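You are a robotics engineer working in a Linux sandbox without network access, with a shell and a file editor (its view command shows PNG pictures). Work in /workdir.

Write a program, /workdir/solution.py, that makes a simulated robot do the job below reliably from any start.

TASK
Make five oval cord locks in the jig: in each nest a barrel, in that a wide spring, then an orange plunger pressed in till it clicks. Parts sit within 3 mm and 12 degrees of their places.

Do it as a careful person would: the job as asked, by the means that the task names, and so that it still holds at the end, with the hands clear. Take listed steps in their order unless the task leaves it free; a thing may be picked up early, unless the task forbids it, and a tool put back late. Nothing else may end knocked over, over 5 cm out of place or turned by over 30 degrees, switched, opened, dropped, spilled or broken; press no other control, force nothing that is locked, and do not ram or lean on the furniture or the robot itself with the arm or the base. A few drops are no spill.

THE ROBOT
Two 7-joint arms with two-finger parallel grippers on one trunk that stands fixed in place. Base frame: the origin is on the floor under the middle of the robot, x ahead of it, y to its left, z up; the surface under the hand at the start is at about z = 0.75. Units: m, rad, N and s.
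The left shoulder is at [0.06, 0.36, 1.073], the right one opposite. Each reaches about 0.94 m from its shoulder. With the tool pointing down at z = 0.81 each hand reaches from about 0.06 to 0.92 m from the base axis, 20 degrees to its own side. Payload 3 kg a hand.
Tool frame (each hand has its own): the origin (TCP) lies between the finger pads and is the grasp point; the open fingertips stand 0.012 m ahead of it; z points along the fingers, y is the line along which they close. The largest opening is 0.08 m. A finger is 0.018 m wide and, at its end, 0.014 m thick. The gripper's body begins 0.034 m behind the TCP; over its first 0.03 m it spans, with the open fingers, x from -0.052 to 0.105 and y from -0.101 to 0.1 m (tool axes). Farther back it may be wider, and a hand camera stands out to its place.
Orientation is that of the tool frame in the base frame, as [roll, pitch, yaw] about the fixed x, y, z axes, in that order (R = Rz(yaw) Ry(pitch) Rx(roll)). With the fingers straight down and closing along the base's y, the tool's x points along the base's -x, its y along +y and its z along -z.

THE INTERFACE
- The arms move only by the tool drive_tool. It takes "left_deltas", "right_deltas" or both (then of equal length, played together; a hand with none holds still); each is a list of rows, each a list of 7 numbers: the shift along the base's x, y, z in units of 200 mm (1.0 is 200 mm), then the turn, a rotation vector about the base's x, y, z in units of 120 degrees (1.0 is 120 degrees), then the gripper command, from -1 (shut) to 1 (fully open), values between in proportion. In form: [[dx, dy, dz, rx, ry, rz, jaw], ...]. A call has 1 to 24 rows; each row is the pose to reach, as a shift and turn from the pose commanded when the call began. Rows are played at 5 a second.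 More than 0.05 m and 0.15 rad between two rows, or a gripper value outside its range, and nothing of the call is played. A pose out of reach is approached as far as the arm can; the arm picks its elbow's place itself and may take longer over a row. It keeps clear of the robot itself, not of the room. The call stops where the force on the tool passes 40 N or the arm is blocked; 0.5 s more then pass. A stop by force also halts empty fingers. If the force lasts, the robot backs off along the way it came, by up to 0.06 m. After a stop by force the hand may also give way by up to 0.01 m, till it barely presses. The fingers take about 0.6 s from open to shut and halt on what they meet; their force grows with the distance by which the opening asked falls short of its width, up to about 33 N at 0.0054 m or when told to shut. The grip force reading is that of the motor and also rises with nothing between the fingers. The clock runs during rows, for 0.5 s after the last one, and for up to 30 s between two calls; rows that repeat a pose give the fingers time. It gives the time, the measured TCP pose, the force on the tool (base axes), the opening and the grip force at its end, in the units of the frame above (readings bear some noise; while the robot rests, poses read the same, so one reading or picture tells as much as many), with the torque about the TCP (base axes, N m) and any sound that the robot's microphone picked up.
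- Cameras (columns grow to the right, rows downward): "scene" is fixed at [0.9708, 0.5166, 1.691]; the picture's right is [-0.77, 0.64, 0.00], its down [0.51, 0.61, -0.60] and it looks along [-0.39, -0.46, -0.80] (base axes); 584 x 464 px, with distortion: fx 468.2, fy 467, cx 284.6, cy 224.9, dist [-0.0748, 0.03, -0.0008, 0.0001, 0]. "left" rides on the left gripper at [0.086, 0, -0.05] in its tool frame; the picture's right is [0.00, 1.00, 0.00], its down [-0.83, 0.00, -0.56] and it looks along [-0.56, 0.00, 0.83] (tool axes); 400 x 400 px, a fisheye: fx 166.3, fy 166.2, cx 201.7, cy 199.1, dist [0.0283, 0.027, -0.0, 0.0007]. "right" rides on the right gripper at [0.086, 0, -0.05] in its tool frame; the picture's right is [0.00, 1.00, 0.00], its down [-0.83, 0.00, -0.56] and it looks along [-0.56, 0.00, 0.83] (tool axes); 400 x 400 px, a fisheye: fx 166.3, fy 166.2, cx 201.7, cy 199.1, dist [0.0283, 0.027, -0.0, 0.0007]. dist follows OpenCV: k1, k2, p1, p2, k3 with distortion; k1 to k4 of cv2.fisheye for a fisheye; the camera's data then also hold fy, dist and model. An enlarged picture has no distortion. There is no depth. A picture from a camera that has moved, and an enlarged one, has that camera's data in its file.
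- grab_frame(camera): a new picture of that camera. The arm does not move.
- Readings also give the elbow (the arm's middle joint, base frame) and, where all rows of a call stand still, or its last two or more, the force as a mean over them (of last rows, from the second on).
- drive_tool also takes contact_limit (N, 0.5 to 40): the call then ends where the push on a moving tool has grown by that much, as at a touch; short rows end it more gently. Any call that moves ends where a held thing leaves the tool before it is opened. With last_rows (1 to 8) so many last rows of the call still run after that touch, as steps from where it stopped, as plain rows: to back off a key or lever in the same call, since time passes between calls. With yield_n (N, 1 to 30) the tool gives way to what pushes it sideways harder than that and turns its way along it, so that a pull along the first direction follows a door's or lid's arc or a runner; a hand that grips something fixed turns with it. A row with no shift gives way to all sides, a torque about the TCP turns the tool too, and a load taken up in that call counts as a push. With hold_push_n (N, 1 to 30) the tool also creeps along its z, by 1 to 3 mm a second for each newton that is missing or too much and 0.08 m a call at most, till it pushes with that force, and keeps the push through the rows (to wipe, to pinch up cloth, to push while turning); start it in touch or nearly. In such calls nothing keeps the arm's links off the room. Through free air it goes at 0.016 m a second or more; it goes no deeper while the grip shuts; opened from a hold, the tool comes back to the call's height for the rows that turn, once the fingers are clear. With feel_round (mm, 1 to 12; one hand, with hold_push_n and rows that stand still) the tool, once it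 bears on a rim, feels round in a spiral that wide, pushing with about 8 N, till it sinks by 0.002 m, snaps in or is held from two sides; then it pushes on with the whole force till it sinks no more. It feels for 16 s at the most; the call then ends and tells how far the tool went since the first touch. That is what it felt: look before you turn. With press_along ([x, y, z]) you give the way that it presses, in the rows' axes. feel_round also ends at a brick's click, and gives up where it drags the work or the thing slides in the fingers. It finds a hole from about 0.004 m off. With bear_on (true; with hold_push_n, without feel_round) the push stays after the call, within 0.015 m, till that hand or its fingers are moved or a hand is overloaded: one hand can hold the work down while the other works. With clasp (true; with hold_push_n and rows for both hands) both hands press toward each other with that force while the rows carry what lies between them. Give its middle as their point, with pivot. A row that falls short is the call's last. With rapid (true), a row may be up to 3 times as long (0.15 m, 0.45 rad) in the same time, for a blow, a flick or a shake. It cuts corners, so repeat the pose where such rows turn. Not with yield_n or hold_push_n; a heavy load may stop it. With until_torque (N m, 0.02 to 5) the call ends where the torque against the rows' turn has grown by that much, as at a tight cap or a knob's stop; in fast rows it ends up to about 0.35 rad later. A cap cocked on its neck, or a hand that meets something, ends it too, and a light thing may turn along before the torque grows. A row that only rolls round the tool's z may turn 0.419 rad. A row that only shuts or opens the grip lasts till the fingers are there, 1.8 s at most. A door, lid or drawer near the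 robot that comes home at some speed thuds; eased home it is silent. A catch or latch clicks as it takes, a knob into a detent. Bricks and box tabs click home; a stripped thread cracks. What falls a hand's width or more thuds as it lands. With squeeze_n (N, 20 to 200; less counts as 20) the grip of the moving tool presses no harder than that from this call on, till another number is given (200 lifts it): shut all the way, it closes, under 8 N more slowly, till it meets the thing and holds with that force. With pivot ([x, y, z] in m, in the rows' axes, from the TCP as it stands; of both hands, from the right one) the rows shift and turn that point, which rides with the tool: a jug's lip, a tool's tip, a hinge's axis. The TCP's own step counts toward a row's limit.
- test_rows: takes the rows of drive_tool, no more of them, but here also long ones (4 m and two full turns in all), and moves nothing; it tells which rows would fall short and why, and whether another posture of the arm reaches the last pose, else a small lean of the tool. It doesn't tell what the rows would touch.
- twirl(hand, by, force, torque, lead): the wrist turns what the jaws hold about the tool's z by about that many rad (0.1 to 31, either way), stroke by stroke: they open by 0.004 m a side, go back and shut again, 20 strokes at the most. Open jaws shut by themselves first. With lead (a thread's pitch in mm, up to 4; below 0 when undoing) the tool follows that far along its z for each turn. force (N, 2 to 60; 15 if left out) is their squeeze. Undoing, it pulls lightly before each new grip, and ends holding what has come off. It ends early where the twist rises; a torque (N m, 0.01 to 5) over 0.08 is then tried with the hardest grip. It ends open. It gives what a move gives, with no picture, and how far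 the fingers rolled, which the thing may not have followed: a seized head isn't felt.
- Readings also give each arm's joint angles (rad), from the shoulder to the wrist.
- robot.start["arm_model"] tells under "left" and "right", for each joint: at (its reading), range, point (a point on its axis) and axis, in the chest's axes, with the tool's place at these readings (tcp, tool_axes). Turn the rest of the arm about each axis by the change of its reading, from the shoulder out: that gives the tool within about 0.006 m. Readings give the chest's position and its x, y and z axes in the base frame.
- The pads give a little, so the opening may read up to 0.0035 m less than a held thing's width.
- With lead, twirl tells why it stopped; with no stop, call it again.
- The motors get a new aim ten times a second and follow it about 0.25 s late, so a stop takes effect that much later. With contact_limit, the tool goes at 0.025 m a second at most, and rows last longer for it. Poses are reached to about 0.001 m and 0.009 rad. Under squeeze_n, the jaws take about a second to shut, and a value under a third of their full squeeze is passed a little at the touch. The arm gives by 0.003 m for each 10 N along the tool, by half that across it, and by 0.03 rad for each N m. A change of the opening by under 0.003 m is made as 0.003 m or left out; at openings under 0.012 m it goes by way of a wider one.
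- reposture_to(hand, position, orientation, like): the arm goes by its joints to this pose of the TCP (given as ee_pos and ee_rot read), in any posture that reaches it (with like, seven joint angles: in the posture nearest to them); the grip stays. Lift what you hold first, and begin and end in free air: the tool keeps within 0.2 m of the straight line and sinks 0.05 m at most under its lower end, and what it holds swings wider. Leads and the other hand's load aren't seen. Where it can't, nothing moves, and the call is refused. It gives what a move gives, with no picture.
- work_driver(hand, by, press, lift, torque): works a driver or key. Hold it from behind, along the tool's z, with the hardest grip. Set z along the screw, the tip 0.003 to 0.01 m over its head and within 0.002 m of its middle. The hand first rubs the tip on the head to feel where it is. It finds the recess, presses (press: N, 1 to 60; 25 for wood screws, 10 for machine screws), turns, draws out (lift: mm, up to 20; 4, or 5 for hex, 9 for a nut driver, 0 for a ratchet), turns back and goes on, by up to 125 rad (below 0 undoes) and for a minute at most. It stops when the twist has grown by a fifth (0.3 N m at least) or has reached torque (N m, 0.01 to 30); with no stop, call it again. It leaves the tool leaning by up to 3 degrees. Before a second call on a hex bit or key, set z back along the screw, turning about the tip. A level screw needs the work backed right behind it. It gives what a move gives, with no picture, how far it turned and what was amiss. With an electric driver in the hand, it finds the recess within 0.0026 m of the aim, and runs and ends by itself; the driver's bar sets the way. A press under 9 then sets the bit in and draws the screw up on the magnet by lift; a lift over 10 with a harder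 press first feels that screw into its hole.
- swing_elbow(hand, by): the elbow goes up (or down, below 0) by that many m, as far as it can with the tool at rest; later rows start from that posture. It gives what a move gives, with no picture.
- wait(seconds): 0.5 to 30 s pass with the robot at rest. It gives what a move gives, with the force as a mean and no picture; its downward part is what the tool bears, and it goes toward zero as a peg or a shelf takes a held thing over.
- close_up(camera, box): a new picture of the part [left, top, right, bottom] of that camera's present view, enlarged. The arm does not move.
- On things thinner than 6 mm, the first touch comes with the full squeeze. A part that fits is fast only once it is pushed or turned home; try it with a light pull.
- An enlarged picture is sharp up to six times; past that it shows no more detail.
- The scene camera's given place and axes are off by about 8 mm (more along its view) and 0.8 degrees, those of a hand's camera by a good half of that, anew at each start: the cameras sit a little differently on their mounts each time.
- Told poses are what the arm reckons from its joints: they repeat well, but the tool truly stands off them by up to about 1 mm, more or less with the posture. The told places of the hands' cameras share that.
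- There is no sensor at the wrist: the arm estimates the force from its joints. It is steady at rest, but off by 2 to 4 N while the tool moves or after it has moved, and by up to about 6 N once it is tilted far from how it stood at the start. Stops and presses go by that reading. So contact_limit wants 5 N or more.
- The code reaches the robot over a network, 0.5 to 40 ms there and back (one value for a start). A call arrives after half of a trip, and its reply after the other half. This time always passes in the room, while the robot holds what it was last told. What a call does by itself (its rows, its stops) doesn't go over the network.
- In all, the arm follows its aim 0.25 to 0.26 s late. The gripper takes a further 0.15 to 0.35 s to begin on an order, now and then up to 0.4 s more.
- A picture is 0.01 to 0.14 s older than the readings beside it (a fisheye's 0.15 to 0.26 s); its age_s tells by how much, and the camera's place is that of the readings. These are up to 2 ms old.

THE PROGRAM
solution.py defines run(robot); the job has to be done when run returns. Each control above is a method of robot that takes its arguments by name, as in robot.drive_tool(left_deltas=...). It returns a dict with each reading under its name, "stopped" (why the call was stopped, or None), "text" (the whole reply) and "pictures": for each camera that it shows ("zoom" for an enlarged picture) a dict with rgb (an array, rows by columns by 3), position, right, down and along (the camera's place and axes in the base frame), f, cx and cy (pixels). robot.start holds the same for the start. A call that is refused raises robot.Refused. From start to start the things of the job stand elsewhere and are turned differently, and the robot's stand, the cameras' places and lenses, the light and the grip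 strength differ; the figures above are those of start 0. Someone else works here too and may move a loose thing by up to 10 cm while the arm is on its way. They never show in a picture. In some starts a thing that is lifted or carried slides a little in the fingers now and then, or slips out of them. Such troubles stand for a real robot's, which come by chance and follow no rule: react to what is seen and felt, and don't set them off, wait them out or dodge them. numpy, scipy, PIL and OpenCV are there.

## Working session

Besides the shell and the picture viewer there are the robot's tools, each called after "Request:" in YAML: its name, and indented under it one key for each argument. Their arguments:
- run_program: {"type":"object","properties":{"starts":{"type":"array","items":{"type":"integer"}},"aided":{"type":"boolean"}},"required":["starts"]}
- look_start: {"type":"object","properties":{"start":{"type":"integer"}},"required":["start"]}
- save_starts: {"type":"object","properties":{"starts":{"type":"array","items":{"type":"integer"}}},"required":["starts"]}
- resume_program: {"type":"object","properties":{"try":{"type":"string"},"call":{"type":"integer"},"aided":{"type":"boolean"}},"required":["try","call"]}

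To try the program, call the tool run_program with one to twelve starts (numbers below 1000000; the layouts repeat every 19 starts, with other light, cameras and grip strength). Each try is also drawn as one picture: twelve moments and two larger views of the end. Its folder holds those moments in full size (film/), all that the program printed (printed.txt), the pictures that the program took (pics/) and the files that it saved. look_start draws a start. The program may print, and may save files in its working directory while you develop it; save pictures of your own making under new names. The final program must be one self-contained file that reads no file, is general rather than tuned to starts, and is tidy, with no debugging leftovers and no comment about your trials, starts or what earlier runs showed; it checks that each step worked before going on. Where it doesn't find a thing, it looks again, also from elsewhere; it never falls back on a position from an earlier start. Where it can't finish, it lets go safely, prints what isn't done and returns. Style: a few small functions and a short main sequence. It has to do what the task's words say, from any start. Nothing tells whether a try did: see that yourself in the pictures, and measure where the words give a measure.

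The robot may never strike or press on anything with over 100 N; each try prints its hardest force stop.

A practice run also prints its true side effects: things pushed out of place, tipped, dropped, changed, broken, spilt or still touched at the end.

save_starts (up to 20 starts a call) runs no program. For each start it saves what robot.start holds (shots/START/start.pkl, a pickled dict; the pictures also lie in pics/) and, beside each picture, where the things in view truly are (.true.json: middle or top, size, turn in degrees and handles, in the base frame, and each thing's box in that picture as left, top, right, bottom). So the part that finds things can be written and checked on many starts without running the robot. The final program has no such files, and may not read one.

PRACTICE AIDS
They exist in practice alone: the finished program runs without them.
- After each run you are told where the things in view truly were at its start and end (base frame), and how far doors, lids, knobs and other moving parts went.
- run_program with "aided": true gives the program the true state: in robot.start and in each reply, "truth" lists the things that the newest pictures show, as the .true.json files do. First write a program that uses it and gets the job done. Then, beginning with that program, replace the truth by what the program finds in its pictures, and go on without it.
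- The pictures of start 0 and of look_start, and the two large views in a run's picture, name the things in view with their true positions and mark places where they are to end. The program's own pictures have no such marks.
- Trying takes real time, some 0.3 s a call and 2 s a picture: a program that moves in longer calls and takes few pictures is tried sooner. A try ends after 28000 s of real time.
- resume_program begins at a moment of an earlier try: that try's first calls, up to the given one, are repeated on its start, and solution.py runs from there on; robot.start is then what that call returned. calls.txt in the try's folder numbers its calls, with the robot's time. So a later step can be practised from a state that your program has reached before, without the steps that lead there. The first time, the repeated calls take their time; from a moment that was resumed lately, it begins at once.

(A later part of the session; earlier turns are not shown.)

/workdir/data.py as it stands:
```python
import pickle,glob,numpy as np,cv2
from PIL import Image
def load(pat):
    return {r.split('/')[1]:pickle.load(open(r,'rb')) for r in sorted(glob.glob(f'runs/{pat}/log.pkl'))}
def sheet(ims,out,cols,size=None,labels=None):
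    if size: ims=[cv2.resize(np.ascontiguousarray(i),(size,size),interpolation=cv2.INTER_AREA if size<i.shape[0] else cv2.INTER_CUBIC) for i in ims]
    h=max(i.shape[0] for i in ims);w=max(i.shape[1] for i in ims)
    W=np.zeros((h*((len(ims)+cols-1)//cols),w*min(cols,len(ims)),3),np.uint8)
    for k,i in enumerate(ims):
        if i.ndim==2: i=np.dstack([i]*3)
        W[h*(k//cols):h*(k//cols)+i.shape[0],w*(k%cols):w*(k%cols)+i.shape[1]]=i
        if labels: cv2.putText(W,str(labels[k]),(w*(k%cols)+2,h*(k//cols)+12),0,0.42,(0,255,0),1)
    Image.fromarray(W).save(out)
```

```bash
cd /workdir; cat devtail.py; cat p5.py; cat mi.sh; cat ed.py
```

```text
# ======== dev hooks
import pickle as _pk, time as _tm, traceback as _tb
np.set_printoptions(precision=1, suppress=True, linewidth=200)
_LOG=[]; _S=dict(truth=[],t=0,mis=0); _F=open('log.txt','w')
_N={'barrel':'oval barrel','spring':'wide spring','plunger':'oval plunger'}
def _p(*a): print('%6.1f'%_S['t'],*a,file=_F,flush=True)
def _name(sh):
    for n in ('BARREL','SPRING','HELD_SPRING','PLUNGER','JIG','FINGERS','NEST'):
        if globals().get(n) is sh: return n
    return 'SUNK[%s]'%_name(sh.shape)
def _d(at): return '%s yaw %.0f tilt %.0f'%(at[:3,3],bearing(at[:3,1]),tilt_of(at))
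def _err(sh,at):
    n=_N.get(getattr(getattr(sh,'shape',sh),'name',None)); T=[t for t in _S['truth'] if t['name']==n]
    if not T: return ''
    t=min(T,key=lambda t:norm(np.array(t['centre'])*1e3-at[:3,3]))
    return 'err %s yaw %.0f tilt %.0f'%(at[:3,3]-np.array(t['centre'])*1e3,0 if 'spring' in n else (bearing(at[:3,1])-t['yaw']+90)%180-90,tilt_of(at)-t['tilt'])
class _Robot:
    def __init__(s,r): s._r=r
    def __getattr__(s,k):
        a=getattr(s._r,k)
        if k in('start','Refused'): return a
        def f(**kw):
            o=a(**kw); _S['t']=o.get('time_s',_S['t']); _S['truth']=o.get('truth') or _S['truth']
            if _S["t"]>2400: raise _Abort()
            if k=='reposture_to': _p('   REPOSTURE')
            if k=='test_rows':
                if 'every row' not in o['text']: _p('   test:',o['text'].replace('\n',' ')[:150])
            elif o.get('stopped'): _p('   STOP',o['stopped'][:110],[o[h+'_contact_force'] for h in('left','right') if h+'_deltas' in kw])
            for l in o['text'].split('\n'):
                if 'heard' in l or k!='test_rows' and 'out of reach' in l: _p('   ',l[:170])
            return o
        return f
def _wrap(owner,name,post=None,pre=None):
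    g=globals()
    if owner is None and name not in g: return
    old=g[name] if owner is None else getattr(owner,name)
    def new(*a,**k):
        if pre: pre(*a,**k)
        t=_tm.process_time(); r=old(*a,**k); _S['dt']=_tm.process_time()-t
        if post: post(r,*a,**k)
        return r
    if owner is None: g[name]=new
    else: setattr(owner,name,new)
def _look(v,arm,*a):
    import sys
    v.idx=len(_LOG); _LOG.append(dict(jpg=cv2.imencode('.png',v.rgb)[1],camera=v.camera,f=v.f,centre=v.centre,tool=arm.tool,side=arm.side,truth=_S['truth'],tag=sys._getframe(2).f_code.co_name+'/'+sys._getframe(3).f_code.co_name,fits=[],t=_S['t'],point=a[0]))
_wrap(Arm,'look',_look)
_wrap(View,'through',lambda r,v,*a:setattr(r,'idx',v.idx))
def _bf(r,sh,views,g,*a,**k):
    import sys
    if sys._getframe(2).f_code.co_name=='rough_fit': return
    for v in views:
        if hasattr(v,'idx'): _LOG[v.idx]['fits'].append((_name(sh),r[0],r[1]))
    i=getattr(views[-1],'idx',-1)
    _p('  fit #%d'%i,_LOG[i]['tag'].replace('/new','').replace('watch/',''),_name(sh),'%.2f'%r[1],_d(r[0]),_err(sh,r[0]))
_wrap(None,'best_fit',_bf)
def _note(r,b,v): _LOG[v.idx]['fits']+=[(_name(p.shape),p.at,p.score) for p in b.loose]
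_wrap(Bench,'note',_note)
_wrap(None,'survey',lambda r,a,b,*x:_p('SURVEY cpu %.0f'%_S['dt'],' '.join('%s%.2f(%.0f,%.0f)'%(p.shape.name[0],p.score,*p.place[:2]) for p in sorted(b.loose,key=lambda p:p.shape.name))))
def _tl(t): return 'yaw %.0f lean %.0f'%((bearing(t[:3,1])+90)%360-180,np.degrees(np.arcsin(-t[2,0])))
def _plan(m,arms,part,goals,*a):
    _p('PLAN',part.shape.name,'(%.0f,%.0f) tilt %.0f'%(*part.place[:2],tilt_of(part.at)),'cpu %.1f'%_S['dt'],m and '%s %s -> %s %s held %s'%(m.arm.side,_tl(m.tool),_d(m.goal),_tl(m.goal@inv(part.at)@m.tool),(inv(m.tool)@part.at)[:3,3]))
_wrap(None,'plan',_plan)
def _play(r,arm,tools,**k):
    if r=='out of reach': _p('   SHORT',arm.side,'holding' if arm.holding else '',_tl(tools[-1]),tools[-1][:3,3],*difference(arm.tool,tools[-1]),np.array(arm.reading[arm.side+'_joint angles']))
    e=arm.reading['right_elbow']
    if arm.bench.jig is not None:
        d=norm((apply(arm.bench.jig,(-335,-620,0))[:2]*[1,-1]-np.array(e[:2])*[1e3,-1e3]).clip(0))
        if d<170: _p('   ELBOW %.0f'%d,e,np.array(arm.reading['right_joint angles']))
_wrap(Arm,'play',_play)
_wrap(Arm,'lower',lambda r,arm,*a,**k:_p('  lower left %.1f'%r))
_wrap(Arm,'grip',lambda r,arm,o:_p('  grip %.1f -> %.1f'%(o,arm.width),np.array(arm.reading[arm.side+'_joint angles'])))
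class _Abort(BaseException): pass
def _mi(s,*a):
    Exception.__init__(s,*a); _p('MISHAP',*a); _S['mis']+=1
    if _S['mis']>MAXMIS: raise _Abort()
Mishap.__init__=_mi
MAXMIS=6
_run=run
def run(robot):
    try: _run(_Robot(robot))
    except _Abort: print('aborted')
    except Exception: print(_tb.format_exc()[-900:]); _p(_tb.format_exc())
    _pk.dump(_LOG,open('log.pkl','wb')); print('time %.0f pics %d cpu %.0f'%(_S['t'],len(_LOG),_tm.process_time()))
from sv import *
import time
LAY=pickle.load(open('layouts.pkl','rb'))
J={0:(685,30),1:(685,-20),2:(785,-70),3:(735,-70),4:(685,-20),5:(685,-70),6:(735,-20),7:(685,-20),9:(685,-20),10:(685,-70),12:(785,-70),13:(785,-20),14:(735,30),15:(785,-70),16:(635,80),17:(735,30),18:(685,-20)}
for k in (8,11):
    c=[t['centre'] for t in LAY[k] if t['name']=='oval barrel' and t['foot_top_z'][0]>.76]
    J[k]=(35+50*round((c[0][0]*1e3-35)/50),30+50*round((c[0][1]*1e3-225-30)/50)) if c else (735,-20)
J[8]=(635,-120);J[11]=(735,-120)
class R:
    start=pickle.load(open('shots/2/start.pkl','rb'))
def tl(t): return 'yaw %4.0f lean %3.0f'%((bearing(t[:3,1])+90)%360-180,np.degrees(np.arcsin(-t[2,0].clip(-1,1))))
Arm.can_visit=lambda s,g:True
S={'oval barrel':BARREL,'wide spring':SPRING,'oval plunger':PLUNGER}
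def world(k,flip):
    b=Bench();b.lay_out(pose((*J[k],780.7)))
    arms=[Arm(R,'right',b),Arm(R,'left',b)]
    b.loose=[Part(S[t['name']],pose(np.array(t['centre'])*1e3,t['yaw']-90+flip,t['tilt'])) for t in LAY[k] if t['name'] in S]
    return b,arms
if __name__=='__main__':
  for k in eval(sys.argv[1]):
    b,arms=world(k,int(sys.argv[2]))
    for sh in LAYERS:
        for p in sorted([p for p in b.loose if p.shape is sh],key=lambda p:p.place[1]):
            s='%d %s (%.0f,%.0f,%.0f) tilt %.0f dir %.0f:'%(k,sh.name,*(p.place-b.jig[:3,3]),tilt_of(p.at),bearing(p.at[:3,2]));t=time.time();odd=False;p0=p.at
            for leg,limit in enumerate((5.5,7,np.inf)):
                m=plan(arms,p,nest_goals(b,sh),limit) or plan(arms,p,set_down_goals(b,p))
                if m is None: s+=' NONE';break
                s+=' | %s %s -> %s'%(m.arm.side[0],tl(m.tool),tl(m.goal@inv(p.at)@m.tool))
                e=abs(m.tool[:3,1]@p.at[:3,2]);h=(inv(m.tool)@p.at)[:3,3]
                if .1<e<.98 or abs(tilt_of(p.at)-135)<30 or tilt_of(p.at)>170: odd=True;s+=' skew %.0f held %s'%(np.degrees(np.arcsin(e)),h.round())
                n=b.nest_at(m.goal[:3,3])
                if n is not None: break
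                s+=' t%.0f'%tilt_of(m.goal);p.at=shifted(resting(sh,90*(60<tilt_of(m.goal)<120),bearing(m.goal[:3,2]) if 60<tilt_of(m.goal)<120 else bearing(m.goal[:3,1])-90),m.goal[:3,3]*[1,1,0]+758.7*UP)
            else: s+=' LOOP'
            n=b.waiting_for(sh)[0] if m is None or n is None else n
            b.loose.remove(p);b.nests[n].append(Part(sh,b.jig@pose((0,n,4.8+SEAT[sh]))))
            if leg>1 or m is None or odd and (abs(tilt_of(p0)-135)<30 or tilt_of(p0)>170 or 'skew 15' not in s) or time.time()-t>6 or len(sys.argv)>3: print(s,'%.0fs'%(time.time()-t),flush=True)
        for n in b.waiting_for(sh): b.nests[n].append(Part(sh,b.jig@pose((0,n,4.8+SEAT[sh]))))
#!/bin/sh
# mi.sh N runs... : N lines before each mishap
n=$1; shift
for r in "$@"; do for f in runs/$r/log.txt; do echo "== $f"; grep -v 'test:' $f | grep -B$n MISHAP | sed 's/the force on the tool changed by as much as was asked; the commanded pose now *l*//; s/; the commanded pose is now the measured one//' | cut -c1-190; done; done
def sub(f,a,b):
    s=open(f).read(); assert s.count(a)==1,(f,a,s.count(a)); open(f,'w').write(s.replace(a,b))
def func(f,name,new):
    """replace a top-level function"""
    import re
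    s=open(f).read(); m=re.search(r'^def %s\(.*?(?=^\S|\Z)'%name,s,re.S|re.M); assert m,name
    open(f,'w').write(s[:m.start()]+(new.strip('\n')+'\n\n\n' if new else '')+s[m.end():])
A,B,C,D,E,F,G=['src/'+n for n in ('a_shapes.py','b_vision.py','c_find.py','d_bench.py','e_arm.py','f_plan.py','g_main.py')]
def meth(f,name,new):
    """replace a method"""
    import re
    s=open(f).read(); m=re.search(r'^    def %s\(.*?(?=^    \S|^\n\n\S|\Z)'%name,s,re.S|re.M); assert m,name
    tail='\n' if s[m.end():m.end()+1]=='\n' or m.end()==len(s) else '\n\n'
    open(f,'w').write(s[:m.start()]+(new.strip('\n')+tail if new else '')+s[m.end():])
```

```bash
cd /workdir; for r in runs/023_*; do echo "== $r"; grep -n 'SHORT\|ELBOW\|blocked\|met something\|Looking again\|MISHAP' $r/log.txt | cut -c1-260 | head -12; done; ls runs/023_start45 runs/023_start45/film
```

```text
== runs/023_start44
69: 376.0 MISHAP the spring has moved
== runs/023_start45
102: 500.3 MISHAP no grip on the spring is free
144: 698.8 MISHAP no grip on the spring is free
153: 819.0 MISHAP no grip on the spring is free
163: 941.0 MISHAP no grip on the spring is free
172:1050.1 MISHAP no grip on the spring is free
183:1169.1 MISHAP no grip on the spring is free
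194:1312.3 MISHAP no grip on the spring is free
== runs/023_start47
== runs/023_start48
51: 301.6 MISHAP the barrel slipped out of the fingers
126: 650.6 MISHAP no grip on the spring is free
231:1107.5 MISHAP no grip on the plunger is free
== runs/023_start49
128: 593.0 MISHAP no grip on the spring is free
204: 929.0 MISHAP the plunger does not sit where it was put
308:1361.1 MISHAP the right hand did not arrive (stopped in row 10 (right hand): the held thing left the tool; the commanded pose is now the measured one)
== runs/023_start51
11: 151.8 MISHAP the barrel has moved
229:1049.6 MISHAP the plunger slipped out of the fingers
== runs/023_start53
== runs/023_start56
52: 308.1 MISHAP the right hand did not arrive (stopped in row 21 (right hand): the held thing left the tool; the commanded pose is now the measured one)
== runs/023_start57
118: 543.3 MISHAP the spring slipped out of the fingers
283:1226.7 MISHAP the right hand did not arrive (stopped in row 16 (right hand): the held thing left the tool; the commanded pose is now the measured one)
== runs/023_start73
170: 715.4    ELBOW 150 [0.327, -0.39, 1.2591] [-0.3  0.8  0.7  2.2  0.8 -0.4 -1.2]
173: 718.6    ELBOW 141 [0.3451, -0.3999, 1.2271] [-0.3  0.9  0.7  2.2  0.7 -0.5 -1.2]
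175: 720.3    ELBOW 140 [0.3449, -0.4009, 1.227] [-0.3  0.9  0.7  2.2  0.7 -0.4 -1.2]
177: 721.8    ELBOW 147 [0.3291, -0.393, 1.2548] [-0.3  0.8  0.7  2.2  0.7 -0.4 -1.2]
281:1149.8    SHORT left holding yaw -9 lean 54 [626.  173.7 851.2] [ 0.9 -4.2  0.9] [2.5 5.4 5. ] [ 1.1  0.8 -0.8  2.4 -0.  -0.6  0.6]
282:1149.8 MISHAP the left hand did not arrive (out of reach)
283:1155.5    SHORT left holding yaw 136 lean -30 [553.  73. 791.] [ 5.4 12.1 48.6] [ 13.    4.6 -11.5] [ 1.7  0.9 -1.1  2.2  1.5  0.7  1.7]
runs/023_start45:
calls.txt
film
film.png
log.pkl
log.txt
pics
printed.txt
solution.py

runs/023_start45/film:
00_0s.png
01_47s.png
02_102s.png
03_167s.png
04_235s.png
05_329s.png
06_408s.png
07_577s.png
08_802s.png
09_993s.png
10_1169s.png
11_1312s.png
```

```bash
cd /workdir; ./mi.sh 9 023_start48 023_start49; sed -n 270,305p runs/023_start73/log.txt | cut -c1-200; sed -n 90,104p runs/023_start45/log.txt | cut -c1-200
```

```text
== runs/023_start48/log.txt
 268.5   grip 30.6 -> 30.8 [ 0.5  0.8  0.   1.6 -0.1  0.6  0.6]
 276.3   fit #44 see_fitted SUNK[BARREL] 0.71 [685.9 -24.6 785.8] yaw 90 tilt 0 err [-0.1 -0.6  0.8] yaw -0 tilt 0
 284.4   fit #46 inspect BARREL 0.68 [ 532.7 -145.3  774.3] yaw 155 tilt 0 err [-0.3 -0.3  1.3] yaw -0 tilt 0
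 284.4 PLAN barrel (533,-145) tilt 0 cpu 1.0 right yaw 65 lean 5 -> [684.7  21.2 786.1] yaw 90 tilt 0 yaw -0 lean 5 held [1.4 0.  9. ]
 291.0   fit #47 pick/carry BARREL 0.76 [ 532.6 -145.3  774.1] yaw 155 tilt 0 err [-0.4 -0.3  1.1] yaw 0 tilt 0
 294.0   lower left -0.1
 295.7   grip 0.0 -> 24.6 [ 0.1  0.5  0.2  2.3 -0.2  0.3 -0.6]
 297.4    STOP stopped in row 5 (right hand): the held thing left the tool [[-0.9, 0.1, -0.7]]
 301.6   fit #48 insert/carry NEST 0.63 [685.   21.7 786. ] yaw 90 tilt 0 
 301.6 MISHAP the barrel slipped out of the fingers
--
 622.2   fit #98 see_held/insert HELD_SPRING 0.64 [ 685.1 -116.5  810.4] yaw -121 tilt 3 err [ 0.1 -0.5  0.4] yaw 0 tilt 1
 626.6   lower left -0.3
 628.5   grip 16.5 -> 16.5 [ 0.5  0.7 -0.1  1.8  0.1  0.6  0.1]
 634.1   fit #99 see_fitted SUNK[BARREL] 0.66 [ 684.4 -116.3  784.8] yaw 90 tilt 0 err [ 0.4 -0.3 -0.2] yaw 0 tilt 0
 634.1   fit #99 see_fitted SPRING 0.42 [ 684.5 -115.6  780.6] yaw 30 tilt 0 err [-0.5 -0.6 -0.4] yaw 0 tilt 0
 650.6   fit #101 inspect SPRING 0.48 [769.4 200.3 752.9] yaw 92 tilt 91 err [ 2.4 -1.7 -3.1] yaw 0 tilt 1
 650.6   fit #101 inspect SPRING 0.47 [770.6 200.1 751.8] yaw 4 tilt 94 err [ 3.6 -1.9 -4.2] yaw 0 tilt 4
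 650.6 PLAN spring (769,200) tilt 89 cpu 0.5 None
 650.6 PLAN spring (769,200) tilt 89 cpu 1.0 None
 650.6 MISHAP no grip on the spring is free
--
1084.0     right hand out of reach, approached as far as the arm can: row 1
1086.6   fit #157 see_fitted SUNK[PLUNGER] 0.61 [ 684.4 -116.   804.1] yaw 89 tilt 1 err [0.4 0.  0.1] yaw -1 tilt 1
1097.2    STOP stopped in row 20 (right hand): [[0.2, 0.7, 2.7]]
1097.2     heard: snap
1097.2   lower left 18.7
1107.5   fit #159 inspect PLUNGER 0.79 [499.6 -34.6 759.4] yaw -179 tilt 84 err [-0.4  0.4  0.4] yaw -0 tilt -0
1107.5   fit #159 inspect PLUNGER 0.79 [499.6 -34.7 759.5] yaw -178 tilt 84 err [-0.4  0.3  0.5] yaw 1 tilt -0
1107.5 PLAN plunger (500,-35) tilt 84 cpu 0.6 None
1107.5 PLAN plunger (500,-35) tilt 84 cpu 1.0 None
1107.5 MISHAP no grip on the plunger is free
== runs/023_start49/log.txt
 568.7   fit #79 see_held/insert HELD_SPRING 0.60 [ 736.8 -165.7  833. ] yaw -88 tilt 2 err [-1.2 -0.7  1. ] yaw 0 tilt 1
 570.8   fit #80 see_held/insert HELD_SPRING 0.60 [ 735.6 -165.   810.9] yaw -119 tilt 0 err [-0.4  0.   0.9] yaw 0 tilt -2
 575.2   lower left 0.7
 576.9   grip 16.9 -> 16.8 [0.3 0.8 0.  1.7 0.  0.7 0. ]
 582.2   fit #81 see_fitted SUNK[BARREL] 0.70 [ 736.  -165.7  785.7] yaw 90 tilt 0 err [ 0.  -0.7  0.7] yaw -0 tilt 0
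 582.2   fit #81 see_fitted SPRING 0.42 [ 736.4 -165.6  781.3] yaw -91 tilt 0 err [ 0.4 -0.6  0.3] yaw 0 tilt 0
 593.0   fit #83 inspect SPRING 0.70 [797.8   5.4 757. ] yaw 13 tilt 1 err [ 0.8  0.4 -0. ] yaw 0 tilt 1
 593.0 PLAN spring (798,5) tilt 1 cpu 0.6 None
 593.0 PLAN spring (798,5) tilt 1 cpu 0.8 None
 593.0 MISHAP no grip on the spring is free
--
 895.0   lower left 0.4
 895.0   fit #130 pick/carry PLUNGER 0.86 [ 737.  -363.7  766.5] yaw 7 tilt 85 err [1.  0.3 0.5] yaw 0 tilt 0
 898.0   lower left 0.3
 899.9   grip 0.0 -> 27.3 [ 0.2  0.8 -0.1  1.9  0.4  0.3 -0.5]
 914.1   lower left -0.1
 916.0   grip 33.3 -> 33.3 [ 1.3  1.  -0.8  1.7  0.6  0.9  1.9]
 918.6     right hand out of reach, approached as far as the arm can: row 1
 929.0   fit #132 inspect PLUNGER 0.15 [573.6 -25.5 768.9] yaw -94 tilt 82 err [-37.4  84.5   2.9] yaw -39 tilt -3
 929.0   fit #132 inspect PLUNGER 0.16 [572.8 -25.9 768.4] yaw -80 tilt 103 err [-38.2  84.1   2.4] yaw -25 tilt 18
 929.0 MISHAP the plunger does not sit where it was put
--
1330.7     heard: snap
1330.7   lower left 18.6
1342.0   fit #189 inspect PLUNGER 0.83 [672.6 -52.5 767.2] yaw -99 tilt 85 err [-0.4 -0.5  1.2] yaw 0 tilt 0
1342.0   fit #189 inspect PLUNGER 0.83 [672.6 -52.5 767.2] yaw -99 tilt 85 err [-0.4 -0.5  1.2] yaw 0 tilt 0
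1342.0 PLAN plunger (673,-53) tilt 85 cpu 0.6 right yaw 172 lean -40 -> [734.9 -27.9 806.2] yaw 90 tilt 0 yaw 9 lean 45 held [ 2.4 -0.  13.4]
1352.2   fit #190 pick/carry PLUNGER 0.86 [672.3 -52.3 767.2] yaw -99 tilt 85 err [-0.7 -0.3  1.2] yaw 0 tilt 0
1355.2   lower left -0.4
1357.1   grip 0.0 -> 18.9 [ 0.9  0.8 -0.5  1.8 -1.4  0.1 -1. ]
1361.1    STOP stopped in row 10 (right hand): the held thing left the tool [[-2.2, 1.3, -0.5]]
1361.1 MISHAP the right hand did not arrive (stopped in row 10 (right hand): the held thing left the tool)
1088.0   fit #143 see_fitted SUNK[PLUNGER] 0.64 [635.5 125.5 804.7] yaw 90 tilt 2 err [ 0.5 -0.5  0.7] yaw -1 tilt 2
1107.3   lower left -0.4
1113.0    STOP stopped in row 17 (left hand): the force on the tool changed by as much as was asked; the commanded pose now l [[0.9, 0.0, 2.8]]
1113.0     heard: snap
1113.0   lower left 18.2
1123.6   fit #145 inspect PLUNGER 0.68 [560.4  65.9 766.7] yaw -133 tilt 84 err [0.4 0.9 0.7] yaw 0 tilt -1
1123.6   fit #145 inspect PLUNGER 0.69 [560.4  65.8 766.6] yaw -133 tilt 84 err [0.4 0.8 0.6] yaw -0 tilt -1
1123.6 PLAN plunger (560,66) tilt 84 cpu 0.6 left yaw 136 lean -30 -> [634.4 172.4 806. ] yaw 90 tilt 0 yaw -9 lean 54 held [ 4.3  0.  13.2]
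1132.7   fit #146 pick/carry PLUNGER 0.88 [560.6  65.6 766.6] yaw -133 tilt 85 err [0.6 0.6 0.6] yaw -0 tilt -0
1135.7   lower left 0.3
1137.4   grip 0.0 -> 19.1 [ 0.7  0.6 -0.   2.1  2.1  0.1  1. ]
1149.8    SHORT left holding yaw -9 lean 54 [626.  173.7 851.2] [ 0.9 -4.2  0.9] [2.5 5.4 5. ] [ 1.1  0.8 -0.8  2.4 -0.  -0.6  0.6]
1149.8 MISHAP the left hand did not arrive (out of reach)
1155.5    SHORT left holding yaw 136 lean -30 [553.  73. 791.] [ 5.4 12.1 48.6] [ 13.    4.6 -11.5] [ 1.7  0.9 -1.1  2.2  1.5  0.7  1.7]
1165.5   lower left 1.7
1167.7   grip 25.1 -> 25.2 [ 1.6  1.  -1.   2.1  1.7  0.7  1.6]
1171.3     left hand out of reach, approached as far as the arm can: row 1
1243.7 SURVEY cpu 32 b0.46(613,-34) b0.40(770,333) p0.64(565,79) s0.45(607,-5) s0.43(605,137) s0.42(406,29)
1257.1   fit #158 see_fitted SUNK[PLUNGER] 0.18 [640.6 172.2 807.5] yaw 24 tilt 1 err [ 5.6 46.2  4.5] yaw -68 tilt 1
1257.1   fit #158 see_fitted PLUNGER 0.25 [631.6 171.8 791.7] yaw 61 tilt 4 err [ -3.4  45.8 -11.3] yaw -31 tilt 4
1266.6   fit #160 inspect PLUNGER 0.79 [563.8  79.9 767.1] yaw -145 tilt 85 err [0.8 0.9 1.1] yaw 0 tilt -0
1266.6   fit #160 inspect PLUNGER 0.79 [563.7  79.9 767.1] yaw -145 tilt 85 err [0.7 0.9 1.1] yaw 0 tilt -0
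1266.6 PLAN plunger (564,80) tilt 85 cpu 0.6 None
1266.6 PLAN plunger (564,80) tilt 85 cpu 0.7 left yaw -41 lean 0 -> [484.7  -0.4 767.7] yaw -90 tilt 85 yaw 15 lean 2 held [-9.7 -1.   9.9]
1272.7   fit #161 pick/carry PLUNGER 0.77 [563.9  79.9 766.9] yaw -145 tilt 84 err [0.9 0.9 0.9] yaw 0 tilt -1
1275.7   lower left -0.4
1277.6   grip 0.0 -> 19.4 [ 0.4  0.6  0.1  2.1 -0.1  0.4 -0.1]
1286.5   lower left 0.2
1288.4   grip 25.4 -> 25.6 [ 0.8  0.6 -0.1  2.1 -0.1  0.5  1.1]
1298.3   fit #163 inspect PLUNGER 0.78 [487.1  -2.2 767.1] yaw -84 tilt 85 err [0.1 0.8 1.1] yaw -0 tilt -0
1298.3   fit #163 inspect PLUNGER 0.78 [487.1  -2.2 767.1] yaw -84 tilt 85 err [0.1 0.8 1.1] yaw -0 tilt -0
1303.8    test: right hand would fall short: row 17, 18, 19, 20, 21, 22, 23, 24 (row 17: joint 7 at its end (1 is at the shoulder); short by 0.004 m and 0.803 rad; an
1303.8 PLAN plunger (487,-2) tilt 85 cpu 0.7 right yaw -173 lean -50 -> [634.4 172.4 806. ] yaw 90 tilt 0 yaw 9 lean 34 held [ 0.1  0.  13.4]
1314.7   fit #164 pick/carry PLUNGER 0.86 [487.   -2.9 767. ] yaw -84 tilt 85 err [-0.   0.1  1. ] yaw 0 tilt -0
1317.7   lower left 0.2
1319.6   grip 0.0 -> 19.1 [ 0.4  0.6  0.3  2.3 -2.2  0.8 -0.5]
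 461.9   grip 0.0 -> 11.2 [ 0.7  0.7  0.1  1.8 -0.1  0.6 -0.9]
 471.3   lower left 0.0
 471.3   fit #73 insert/carry SUNK[BARREL] 0.77 [685.8 -66.  785.8] yaw 90 tilt 1 err [ 0.8 -0.   0.8] yaw -0 tilt 1
 471.3   fit #74 see_held/insert HELD_SPRING 0.65 [686.2 -65.9 832.9] yaw 154 tilt 1 err [ 2.2  0.1 -0.1] yaw 0 tilt -0
 473.4   fit #75 see_held/insert HELD_SPRING 0.63 [686.1 -66.5 811.2] yaw 148 tilt 2 err [ 2.1  0.5 -0.8] yaw 0 tilt 0
 477.8   lower left -0.7
 479.8   grip 17.2 -> 17.2 [ 0.7  0.8 -0.3  1.6  0.2  0.8  0.3]
 485.1   fit #76 see_fitted SUNK[BARREL] 0.67 [685.2 -66.2 785.4] yaw 90 tilt 1 err [ 0.2 -0.2  0.4] yaw -0 tilt 1
 485.1   fit #76 see_fitted SPRING 0.40 [685.6 -67.6 780.9] yaw 30 tilt 1 err [ 0.6  0.4 -0.1] yaw 0 tilt 1
 500.3   fit #78 inspect SPRING 0.73 [749.5  91.3 756.6] yaw -93 tilt 0 err [ 0.5 -1.7 -0.4] yaw 0 tilt 0
 500.3 PLAN spring (749,91) tilt 0 cpu 0.6 None
 500.3 PLAN spring (749,91) tilt 0 cpu 0.9 None
 500.3 MISHAP no grip on the spring is free
 548.5     right hand out of reach, approached as far as the arm can: row 1
 569.4 SURVEY cpu 29 p0.82(637,-294) p0.78(615,-64) p0.76(619,43) p0.71(503,-325) p0.66(591,-198) s0.76(658,307) s0.74(620,199) s0.51(747,90) s0.45(649,95) s0.42(650,-134)
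```

View /workdir/runs/023_start45/film.png

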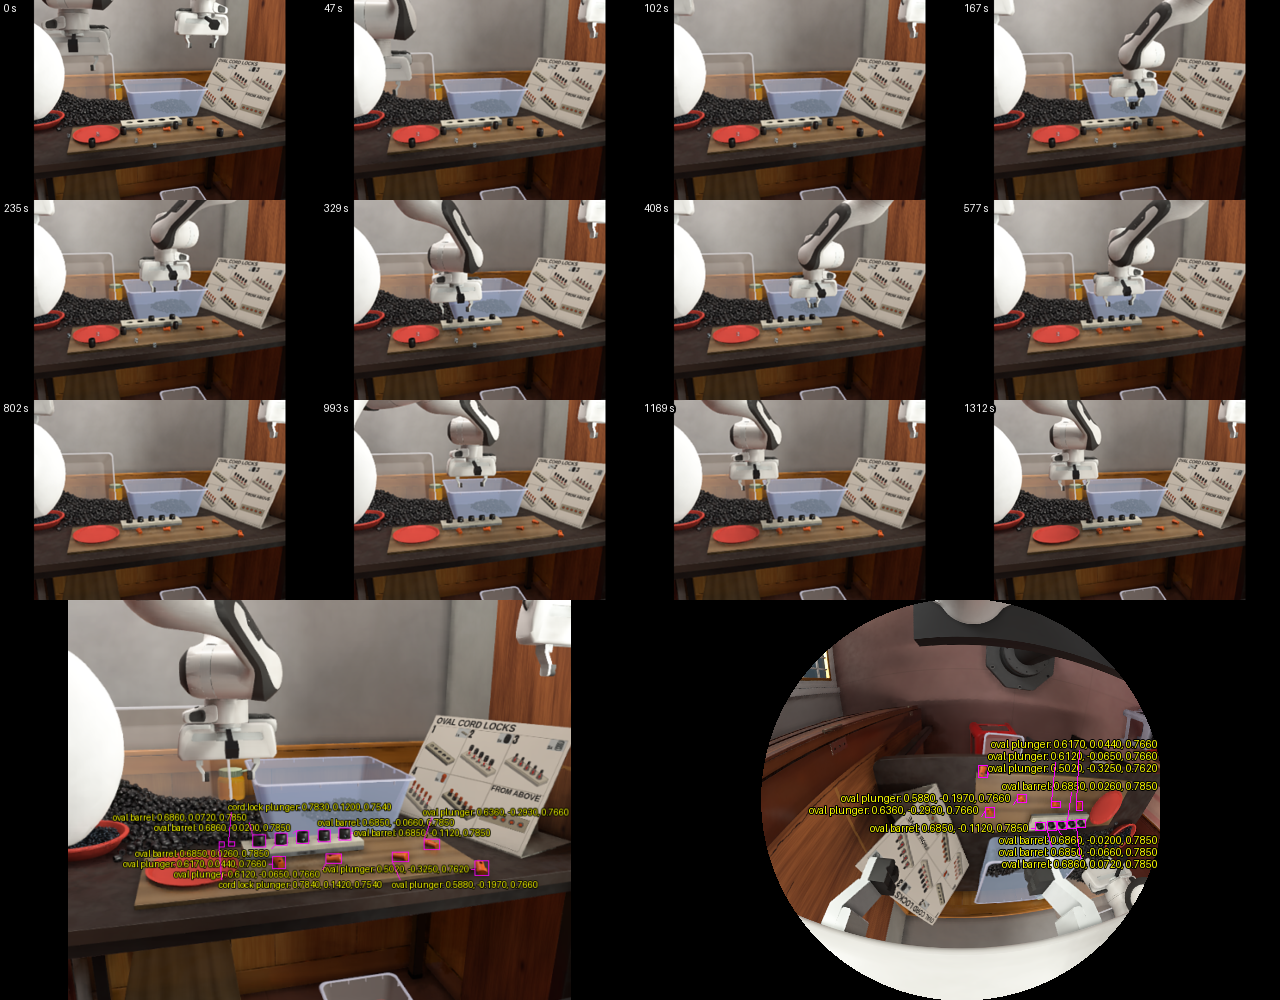

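```bash
cd /workdir; cat sv.py; ls runs | tr '\n' ' '; du -sh runs; df -h . | tail -1; python - <<'E'
import pickle,collections
L=pickle.load(open('layouts.pkl','rb'))
for k in sorted(L):
    print(k,dict(collections.Counter(t['name'] for t in L[k] if t['name'] in('oval barrel','wide spring','oval plunger'))))
print(L[7][0])
E
```

```text
# usage: sv.py run "idx" [cols] [size] [nofit]
import sys,glob,pickle
from data import *
for f in sorted(glob.glob('src/*.py')): exec(compile(open(f).read(),f,'exec'))
np.set_printoptions(precision=2,suppress=True,linewidth=190)
def getlog(run): return pickle.load(open(glob.glob(f'runs/{run}/log.pkl')[0],'rb'))
def mk(e): return View(cv2.imdecode(e['jpg'],1),e['camera'],e['f'],e['centre'])
def draw(e,size=400,fits=None):
    v=mk(e);sc=size/400;im=cv2.resize((255*(v.rgb/255)**.75).astype(np.uint8),(size,size),interpolation=cv2.INTER_AREA if sc<1 else cv2.INTER_CUBIC)
    for n,at,s in (e['fits'] if fits is None else fits):
        for u in (v.outline(eval(n),at)[1]+.5)*sc-.5:
            if np.all(abs(u)<5000): cv2.circle(im,tuple(np.rint(u*4).astype(int)),2,(0,255,0) if 'BARREL' in n else (255,0,255) if 'SPRING' in n else (0,255,255),-1,cv2.LINE_AA,2)
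    return im
if __name__=='__main__':
    L=getlog(sys.argv[1]);a=sys.argv[2]
    I=[i for i,e in enumerate(L) if a in e['tag']] if a[0].isalpha() and not a.startswith('range') else list(eval(a))
    cols=int(sys.argv[3]) if len(sys.argv)>3 else 5;size=int(sys.argv[4]) if len(sys.argv)>4 else 300
    sheet([draw(L[i],size,[] if len(sys.argv)>5 else None) for i in I],'pics/a.png',cols,labels=['%d %s %s'%(i,L[i]['tag'],'%.2f'%L[i]['fits'][-1][2] if L[i]['fits'] else '') for i in I])
002_start3 003_start3 004_start3 005_start3 006_start3 007_start19 007_start23 007_start24 007_start27 007_start29 007_start32 008_start2 009_start1 009_start2 009_start3 009_start4 010_start1 010_start2 010_start3 010_start4 011_start3 012_start0 012_start13 012_start15 012_start5 012_start7 012_start8 013_start0 014_start10 014_start11 014_start13 014_start18 014_start5 014_start9 015_start18 016_start0 016_start12 016_start14 016_start16 016_start17 016_start6 017_start3 018_start3 019_start38 019_start46 019_start50 019_start52 019_start54 019_start55 020_start39 020_start40 020_start41 020_start42 020_start43 020_start46 020_start54 020_start55 021_start54 022_start54 023_start44 023_start45 023_start47 023_start48 023_start49 023_start51 023_start53 023_start56 023_start57 023_start73 3.9G	runs
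/dev/vda        252G  5.3G   76G   7% /
0 {'oval barrel': 5, 'wide spring': 5, 'oval plunger': 5}
1 {'oval barrel': 5, 'wide spring': 5, 'oval plunger': 5}
2 {'oval barrel': 5, 'wide spring': 5, 'oval plunger': 5}
3 {'oval barrel': 5, 'wide spring': 5, 'oval plunger': 5}
4 {'oval barrel': 5, 'wide spring': 5, 'oval plunger': 5}
5 {'oval barrel': 5, 'wide spring': 5, 'oval plunger': 5}
6 {'oval barrel': 5, 'wide spring': 5, 'oval plunger': 5}
7 {'oval barrel': 5, 'wide spring': 4, 'oval plunger': 5}
8 {'oval barrel': 5, 'wide spring': 3, 'oval plunger': 5}
9 {'oval barrel': 5, 'wide spring': 5, 'oval plunger': 5}
10 {'oval barrel': 5, 'wide spring': 5, 'oval plunger': 5}
11 {'oval barrel': 5, 'wide spring': 3, 'oval plunger': 5}
12 {'oval barrel': 5, 'wide spring': 5, 'oval plunger': 5}
13 {'oval barrel': 5, 'wide spring': 2, 'oval plunger': 5}
14 {'oval barrel': 5, 'wide spring': 5, 'oval plunger': 5}
15 {'oval barrel': 5, 'wide spring': 3, 'oval plunger': 5}
16 {'oval barrel': 5, 'wide spring': 5, 'oval plunger': 5}
17 {'oval barrel': 5, 'wide spring': 5, 'oval plunger': 5}
18 {'oval barrel': 5, 'wide spring': 5, 'oval plunger': 5}
{'name': 'oval barrel', 'centre': [0.511, -0.241, 0.773], 'size': [0.026, 0.021, 0.029], 'yaw': -137.0, 'tilt': 0, 'foot_top_z': [0.759, 0.788], 'box': [16, 153, 30, 166]}
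```

```bash
cd /workdir; cat src/b_*.py src/c_*.py; cat p16.py
```

```text
# ---------------------------------------------------------------- fitting shapes to pictures


class View:
    """A pinhole picture; the camera pose's axes are right, down and along."""

    def __init__(self, rgb, camera, f, centre):
        self.rgb, self.camera, self.f, self.centre = rgb, camera, f, np.array(centre, float)
        self.eye = camera[:3, 3]
        smooth = cv2.GaussianBlur(rgb.astype(np.float32), (0, 0), 0.9)
        self.gx, self.gy = (cv2.Sobel(smooth, -1, *d) / 8 for d in ((1, 0), (0, 1)))
        self.grain = 1.2 + 2.5 * np.sqrt(np.percentile((self.gx ** 2 + self.gy ** 2).sum(2), 25))
        red, green, self.blue = cv2.split(smooth)
        reddish, yellowish = (red - green) / (red + 20), (green - self.blue) / (red + 20)
        self.colours = {"orange": (reddish > 0.32) & (yellowish > 0.09),
                        "grey": (reddish < 0.32) & (yellowish < 0.09) & (green < 170)}

    def project(self, points):
        seen = (points - self.eye) @ self.camera[:3, :3]
        return seen[..., :2] / seen[..., 2:].clip(1) * self.f + self.centre

    def hit(self, pixel, point, normal=UP):
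        """Where a pixel's ray meets the plane through a point."""
        ray = self.camera[:3, :3] @ np.r_[(pixel - self.centre) / self.f, 1]
        return self.eye + ray * ((point - self.eye) @ normal) / (ray @ normal)

    def scale(self, point):
        """Pixels per mm at a point."""
        return self.f / ((point - self.eye) @ self.camera[:3, 2]).clip(1)

    def shows(self, pixels, margin=2):
        return ((pixels > margin) & (pixels < np.array(self.rgb.shape[1::-1]) - margin)).all(-1)

    def sample(self, picture, points):
        u, v = np.rint(self.project(points)).astype(int).T
        return picture[v.clip(0, len(picture) - 1), u.clip(0, picture.shape[1] - 1)]

    def from_above(self, f, size):
        """The picture as it would be with the camera turned to look straight down."""
        level = View(self.rgb, pose(self.eye, 90, 180), f, (size / 2, size / 2))
        corners = self.eye + self.camera[:3, 2] * 500 + JIG_CORNERS
        warp = cv2.getPerspectiveTransform(*(np.float32(v.project(corners)) for v in (self, level)))
        return View(cv2.warpPerspective(self.rgb, warp, (size, size)), level.camera, f, level.centre)

    def through(self, rim):
        """The picture with all but what lies within a rim blanked out."""
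        mask = cv2.fillConvexPoly(np.zeros(self.blue.shape), np.int32(self.project(rim) + 0.5), 1) > 0
        rgb = np.where(mask[..., None], self.rgb, np.median(self.rgb[mask], 0))
        return View(rgb, self.camera, self.f, self.centre)

    def outline(self, shape, at):
        """The shape's visible edge points, their pixels, edge normals and lengths in mm."""
        rows = shape.edges((self.eye - at[:3, 3]) @ at[:3, :3])
        points = apply(at, rows[:, :3])
        pixels = self.project(points)
        step = (self.project(apply(at, rows[:, :3] + rows[:, 3:] / 100)) - pixels) * 100
        lengths = norm(step, axis=1) / self.scale(points)
        cell = np.unique(pixels // (2 * self.scale(at[:3, 3])) @ [1, 1e4], return_inverse=True)[1]
        crowding = (np.bincount(cell, lengths)[cell] / 2.4).clip(1)  # edges that coincide count once
        return points, pixels, unit(step[:, ::-1] * [-1, 1]), lengths / crowding

    @cached_property
    def directions(self):
        """Edge directions as vectors at twice the angle: length 1 on any clear edge, else 0."""
        xx, yy, xy = (cv2.GaussianBlur(p.sum(2), (0, 0), 0.8)
                      for p in (self.gx ** 2, self.gy ** 2, self.gx * self.gy))
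        return np.float32(np.dstack([xx - yy, 2 * xy]) / (xx + yy + self.grain ** 2)[..., None])

    def nearest_edges(self, shape, pixels, normals, reach):
        """How far along each normal the best edge lies, and how clear it is (0 to 1)."""
        offsets = np.arange(-np.ceil(reach) - 1, np.ceil(reach) + 2)
        where = (pixels[:, None] + offsets[:, None] * normals[:, None]).astype(np.float32)
        gx, gy = (cv2.remap(g, where, None, cv2.INTER_LINEAR) for g in (self.gx, self.gy))
        nx, ny = normals.T[..., None, None]
        across, along = ((g ** 2).sum(2) for g in (gx * nx + gy * ny, gx * ny - gy * nx))
        clear = ((across - 4 * along) / (across + along + self.grain ** 2)).clip(0)[:, 1:-1]
        a, b, c = (np.sqrt(across[:, k:k + len(offsets) - 2]) for k in range(3))
        clear *= (b >= a) & (b > c)
        if shape is SPRING:  # steel is brighter in blue than what lies behind it
            clear *= (gx * nx + gy * ny)[:, 1:-1, 2] < 0
        offsets = offsets[1:-1] + ((c - a) / (2 * (2 * b - a - c).clip(1e-6))).clip(-0.5, 0.5)
        best = np.arange(len(pixels)), (clear * b ** 0.25 * np.exp(-(offsets / reach) ** 2)).argmax(1)
        return offsets[best], clear[best]

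    def edge_votes(self, shape, guesses, span, stride):
        """For each guess, how well its edges match at every stride of a shift by up to span pixels."""
        field = np.pad(cv2.GaussianBlur(self.directions, (0, 0), stride), [(span,), (span,), (0,)])
        windows = sliding_window_view(field, (2 * span + 1,) * 2, (0, 1))[..., ::stride, ::stride]
        for at in guesses:
            _, pixels, normals, lengths = self.outline(shape, at)
            inside = self.shows(pixels)
            (u, v), (nx, ny) = np.rint(pixels[inside]).astype(int).T, normals[inside].T
            weights = np.float32(np.c_[nx * nx - ny * ny, 2 * nx * ny] * lengths[inside, None])
            yield np.tensordot(weights, windows[v, u], 2) / np.sqrt(lengths.sum())

    def wire_votes(self, shape, at, span):
        """How well a drawing of the wire's glints matches at every shift by up to span pixels."""
        centre, scale = self.project(at[:3, 3]), self.scale(at[:3, 3])
        rows = shape.glints(apply(inv(at), self.eye), at[2, :3])
        wire = self.project(apply(at, rows[:, None, :3] + rows[:, None, 3:] * [[-0.5], [0.5]])) - centre
        size = np.int32(2 * abs(wire).max((0, 1), initial=0) + 4 * scale).clip(8, 400)
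        drawing = np.zeros(3 * size[::-1], np.float32)
        cv2.polylines(drawing, np.int32(3 * (wire + size / 2)), False, 1, max(1, round(2 * scale)))
        drawing = cv2.GaussianBlur(cv2.resize(drawing, size, interpolation=cv2.INTER_AREA), (0, 0), 0.9)
        patch = cv2.getRectSubPix(self.blue, size + 2 * span, centre)
        patch, drawing = (p - 0.9 * cv2.blur(p, (int(3 * scale) | 1,) * 2) for p in (patch, drawing))
        patch[::2] += 8  # stripes keep a plain surface from correlating
        return cv2.matchTemplate(patch, drawing, cv2.TM_CCOEFF_NORMED)


def slide(shape, view, guesses, reach, keep, step=0.5, normal=UP):
    """Shift each guess within a plane to where it matches the picture; give the best few."""
    scale = view.scale(guesses[0][:3, 3])
    span, stride = int(reach * scale) + 1, 1 if shape is SPRING else max(1, round(step * scale))
    tables = ((view.wire_votes(shape, at, span) for at in guesses) if shape is SPRING
              else view.edge_votes(shape, guesses, span, stride))
    found = []
    for at, votes in zip(guesses, tables):
        place, shift = at[:3, 3], np.array(cv2.minMaxLoc(votes)[3]) * stride - span
        found.append((votes.max(), shifted(at, view.hit(view.project(place) + shift, place, normal) - place)))
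    return [at for _, at in sorted(found, key=lambda f: -f[0])[:keep]]


def refine(shape, views, at, slack, reach=1.5, axes=np.eye(4)):
    """Pull a guess onto the edges; slack tells how freely it may move along and about the axes."""
    prior, hold = at, np.kron(np.eye(2), axes[:3, :3].T) / np.c_[list(slack)]
    for span in np.geomspace(0.7 if shape is SPRING else reach, 0.15, 7):
        rows, wanted = [hold], [hold @ np.concatenate(difference(prior, at))]
        for view in views:
            points, pixels, normals, lengths = view.outline(shape, at)
            limit = max(span * view.scale(at[:3, 3]), 1.5)
            offsets, clear = view.nearest_edges(shape, pixels, normals, limit)
            depth = -(normals * (pixels - view.centre)).sum(1) / view.f
            pull = np.c_[normals, depth] @ view.camera[:3, :3].T * view.scale(points)[:, None]
            weight = np.sqrt(clear * lengths / (1 + (2.5 * offsets / limit) ** 2)) / limit
            rows.append(np.c_[pull, np.radians(np.cross(points - at[:3, 3], pull))] * weight[:, None])
            wanted.append(offsets * weight)
        step = np.linalg.lstsq(np.vstack(rows), np.concatenate(wanted), rcond=None)[0]
        at = turned(shifted(at, step[:3]), step[3:])
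    return at


def agreement(shape, view, at):
    """How well a picture confirms the shape at this pose, from 0 to 1."""
    if shape is SPRING:
        return view.wire_votes(shape, at, 1).max()
    _, pixels, normals, lengths = view.outline(shape, at)
    limit = max(0.25 * view.scale(at[:3, 3]), 1.0)
    offsets, clear = view.nearest_edges(shape, pixels, normals, limit * 1.5)
    confirmed = np.minimum(2 * clear, 1) * np.exp(-0.5 * (offsets / limit) ** 2)
    return confirmed @ lengths / (lengths[view.shows(pixels)].sum() + 10)


def best_fit(shape, views, guesses, slack, **options):
    """The best of the refined guesses, with its agreement."""
    poses = [refine(shape, views, at, slack, **options) for at in guesses]
    scores = [np.mean([agreement(shape, view, at) for view in views]) for at in poses]
    return poses[np.argmax(scores)], max(scores)

# ---------------------------------------------------------------- finding parts

LOOSE = (20, 20, 9, 9, 9, 20)  # slack of a fit that the pictures alone decide
SEEN, SURE = 0.4, 0.5  # the agreement from which a sighting may be real, and from which it is


@dataclass(eq=False)
class Part:
    shape: object
    at: np.ndarray
    score: float = 1.0

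    @property
    def place(self):
        return self.at[:3, 3]

    @property
    def lying(self):
        return 20 < tilt_of(self.at) < 160

    @property
    def spin(self):
        """How far a lying part is rolled off its broad side."""
        return (90 - bearing(self.at[2, :3])) % 180 - 90 if self.lying and self.shape is not SPRING else 0

    @property
    def points(self):
        return apply(self.at, np.vstack([ring(r * self.shape.flat, r, (0, 0, z), 16)[:, :3]
                                         for z, r in zip(self.shape.z, self.shape.r)]))


@cache
def resting(shape, tilt, yaw, spin=0):
    """The pose of a part that stands (tilt 0 or 180) or lies (90) on the origin."""
    at = pose((0, 0, 0), yaw, 85 if shape is PLUNGER and tilt == 90 else tilt, spin)
    return shifted(at, -UP * Part(shape, at).points[:, 2].min())


def colour_share(shape, view, points):
    return 1.0 if shape is SPRING else view.sample(view.colours[shape.colour], points).mean()


def rough_fit(shape, view, spot, reach):
    """The best of all the ways in which the shape may rest near a spot."""
    ways = [*product([90], range(0, 360, 15), (0, 130, 230)), *product((0, 180), range(0, 180, 30))]
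    guesses = slide(shape, view, [shifted(resting(shape, *way), spot) for way in ways], reach, 6, 1.0)
    at, score = best_fit(shape, [view], slide(shape, view, guesses, 2, 3), LOOSE, reach=2)
    core = (Part(shape, at).points + at[:3, 3]) / 2
    return Part(shape, at, score * min(1, 0.3 + colour_share(shape, view, core)))


def close_fit(shape, views, guesses, slack, reach=4, spin=90, axes=np.eye(4)):
    """The exact pose within a reach and a spin of one of the guesses, and its agreement."""
    coil = isinstance(shape, Coil)
    spins, step = (range(0, 360, 30), 0.15) if coil else (range(-spin, spin + 1, 10), 0.4)
    spun = [at @ pose(spin=by) for at in guesses for by in spins]
    spun = slide(shape, views[-1], spun, reach, 8, step, axes[:3, 2])
    at, score = best_fit(shape, views, spun, slack, reach=3.7 * step, axes=axes)
    if coil:
        at = at @ pose(spin=bearing(guesses[0][:3, 0] @ at[:3, :3]))
    return at, score


def busy_spots(view, spots):
    """The spots round which the picture has edges in several directions."""
    scale = view.scale(view.hit(np.array(view.blue.shape) / 2, spots[0]))
    field = np.dstack([view.directions, norm(view.directions, axis=2)])
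    field = cv2.GaussianBlur(field * (field[..., 2:] > 0.5), (0, 0), 5 * scale)
    busy = cv2.dilate(field[..., 2] - norm(field[..., :2], axis=2), np.ones((int(24 * scale),) * 2))
    return spots[view.shows(view.project(spots)) & (view.sample(busy, spots + 8 * UP) > 0.06)]


def distinct(parts):
    """Of sightings that overlap, keep the best."""
    kept = []
    for part in sorted(parts, key=lambda p: -p.score):
        if all(norm((part.place - p.place)[:2]) > 0.8 * (part.shape.r.max() + p.shape.r.max()) for p in kept):
            kept.append(part)
    return kept
from p5 import *
rng=np.random.default_rng(int(sys.argv[1]));n=0
while n<int(sys.argv[2]):
    k=rng.choice([8,16,5,0,13,2,6]);b,arms=world(k,0);li=rng.integers(3);sh=LAYERS[li];done=rng.integers(5)
    for i,y in enumerate(NESTS): b.nests[y]=[Part(s,b.jig@pose((0,y,4.8+SEAT[s]))) for s in LAYERS[:li+(i<done)]]
    P=apply(b.jig,(rng.uniform(-215,75),rng.uniform(-350,350),0)) if n%2 else apply(b.jig,(rng.uniform(-60,65),rng.uniform(-150,150),0));P[2]=b.under(b.floor,P)
    p=Part(sh,shifted(resting(sh,int(rng.choice([90,90,90,90,0,180])),int(rng.integers(360))),P));b.loose=[]
    H=b.heights(0)
    if (p.points[:,2]-b.under(H,p.points)).min()<-.1: continue
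    if sh is SPRING and tilt_of(p.at)>170: continue
    n+=1;b.loose=[p];t=time.time()
    s='%d done %d %s (%.0f,%.0f,%.0f) tilt %.0f dir %.0f:'%(k,done,sh.name,*(p.place-b.jig[:3,3]),tilt_of(p.at),bearing(p.at[:3,2] if p.lying else p.at[:3,0]))
    m=plan(arms,p,nest_goals(b,sh),5.5) or plan(arms,p,set_down_goals(b,p))
    print(s,'NONE' if m is None else 'ok','%.0fs'%(time.time()-t),flush=True)
```

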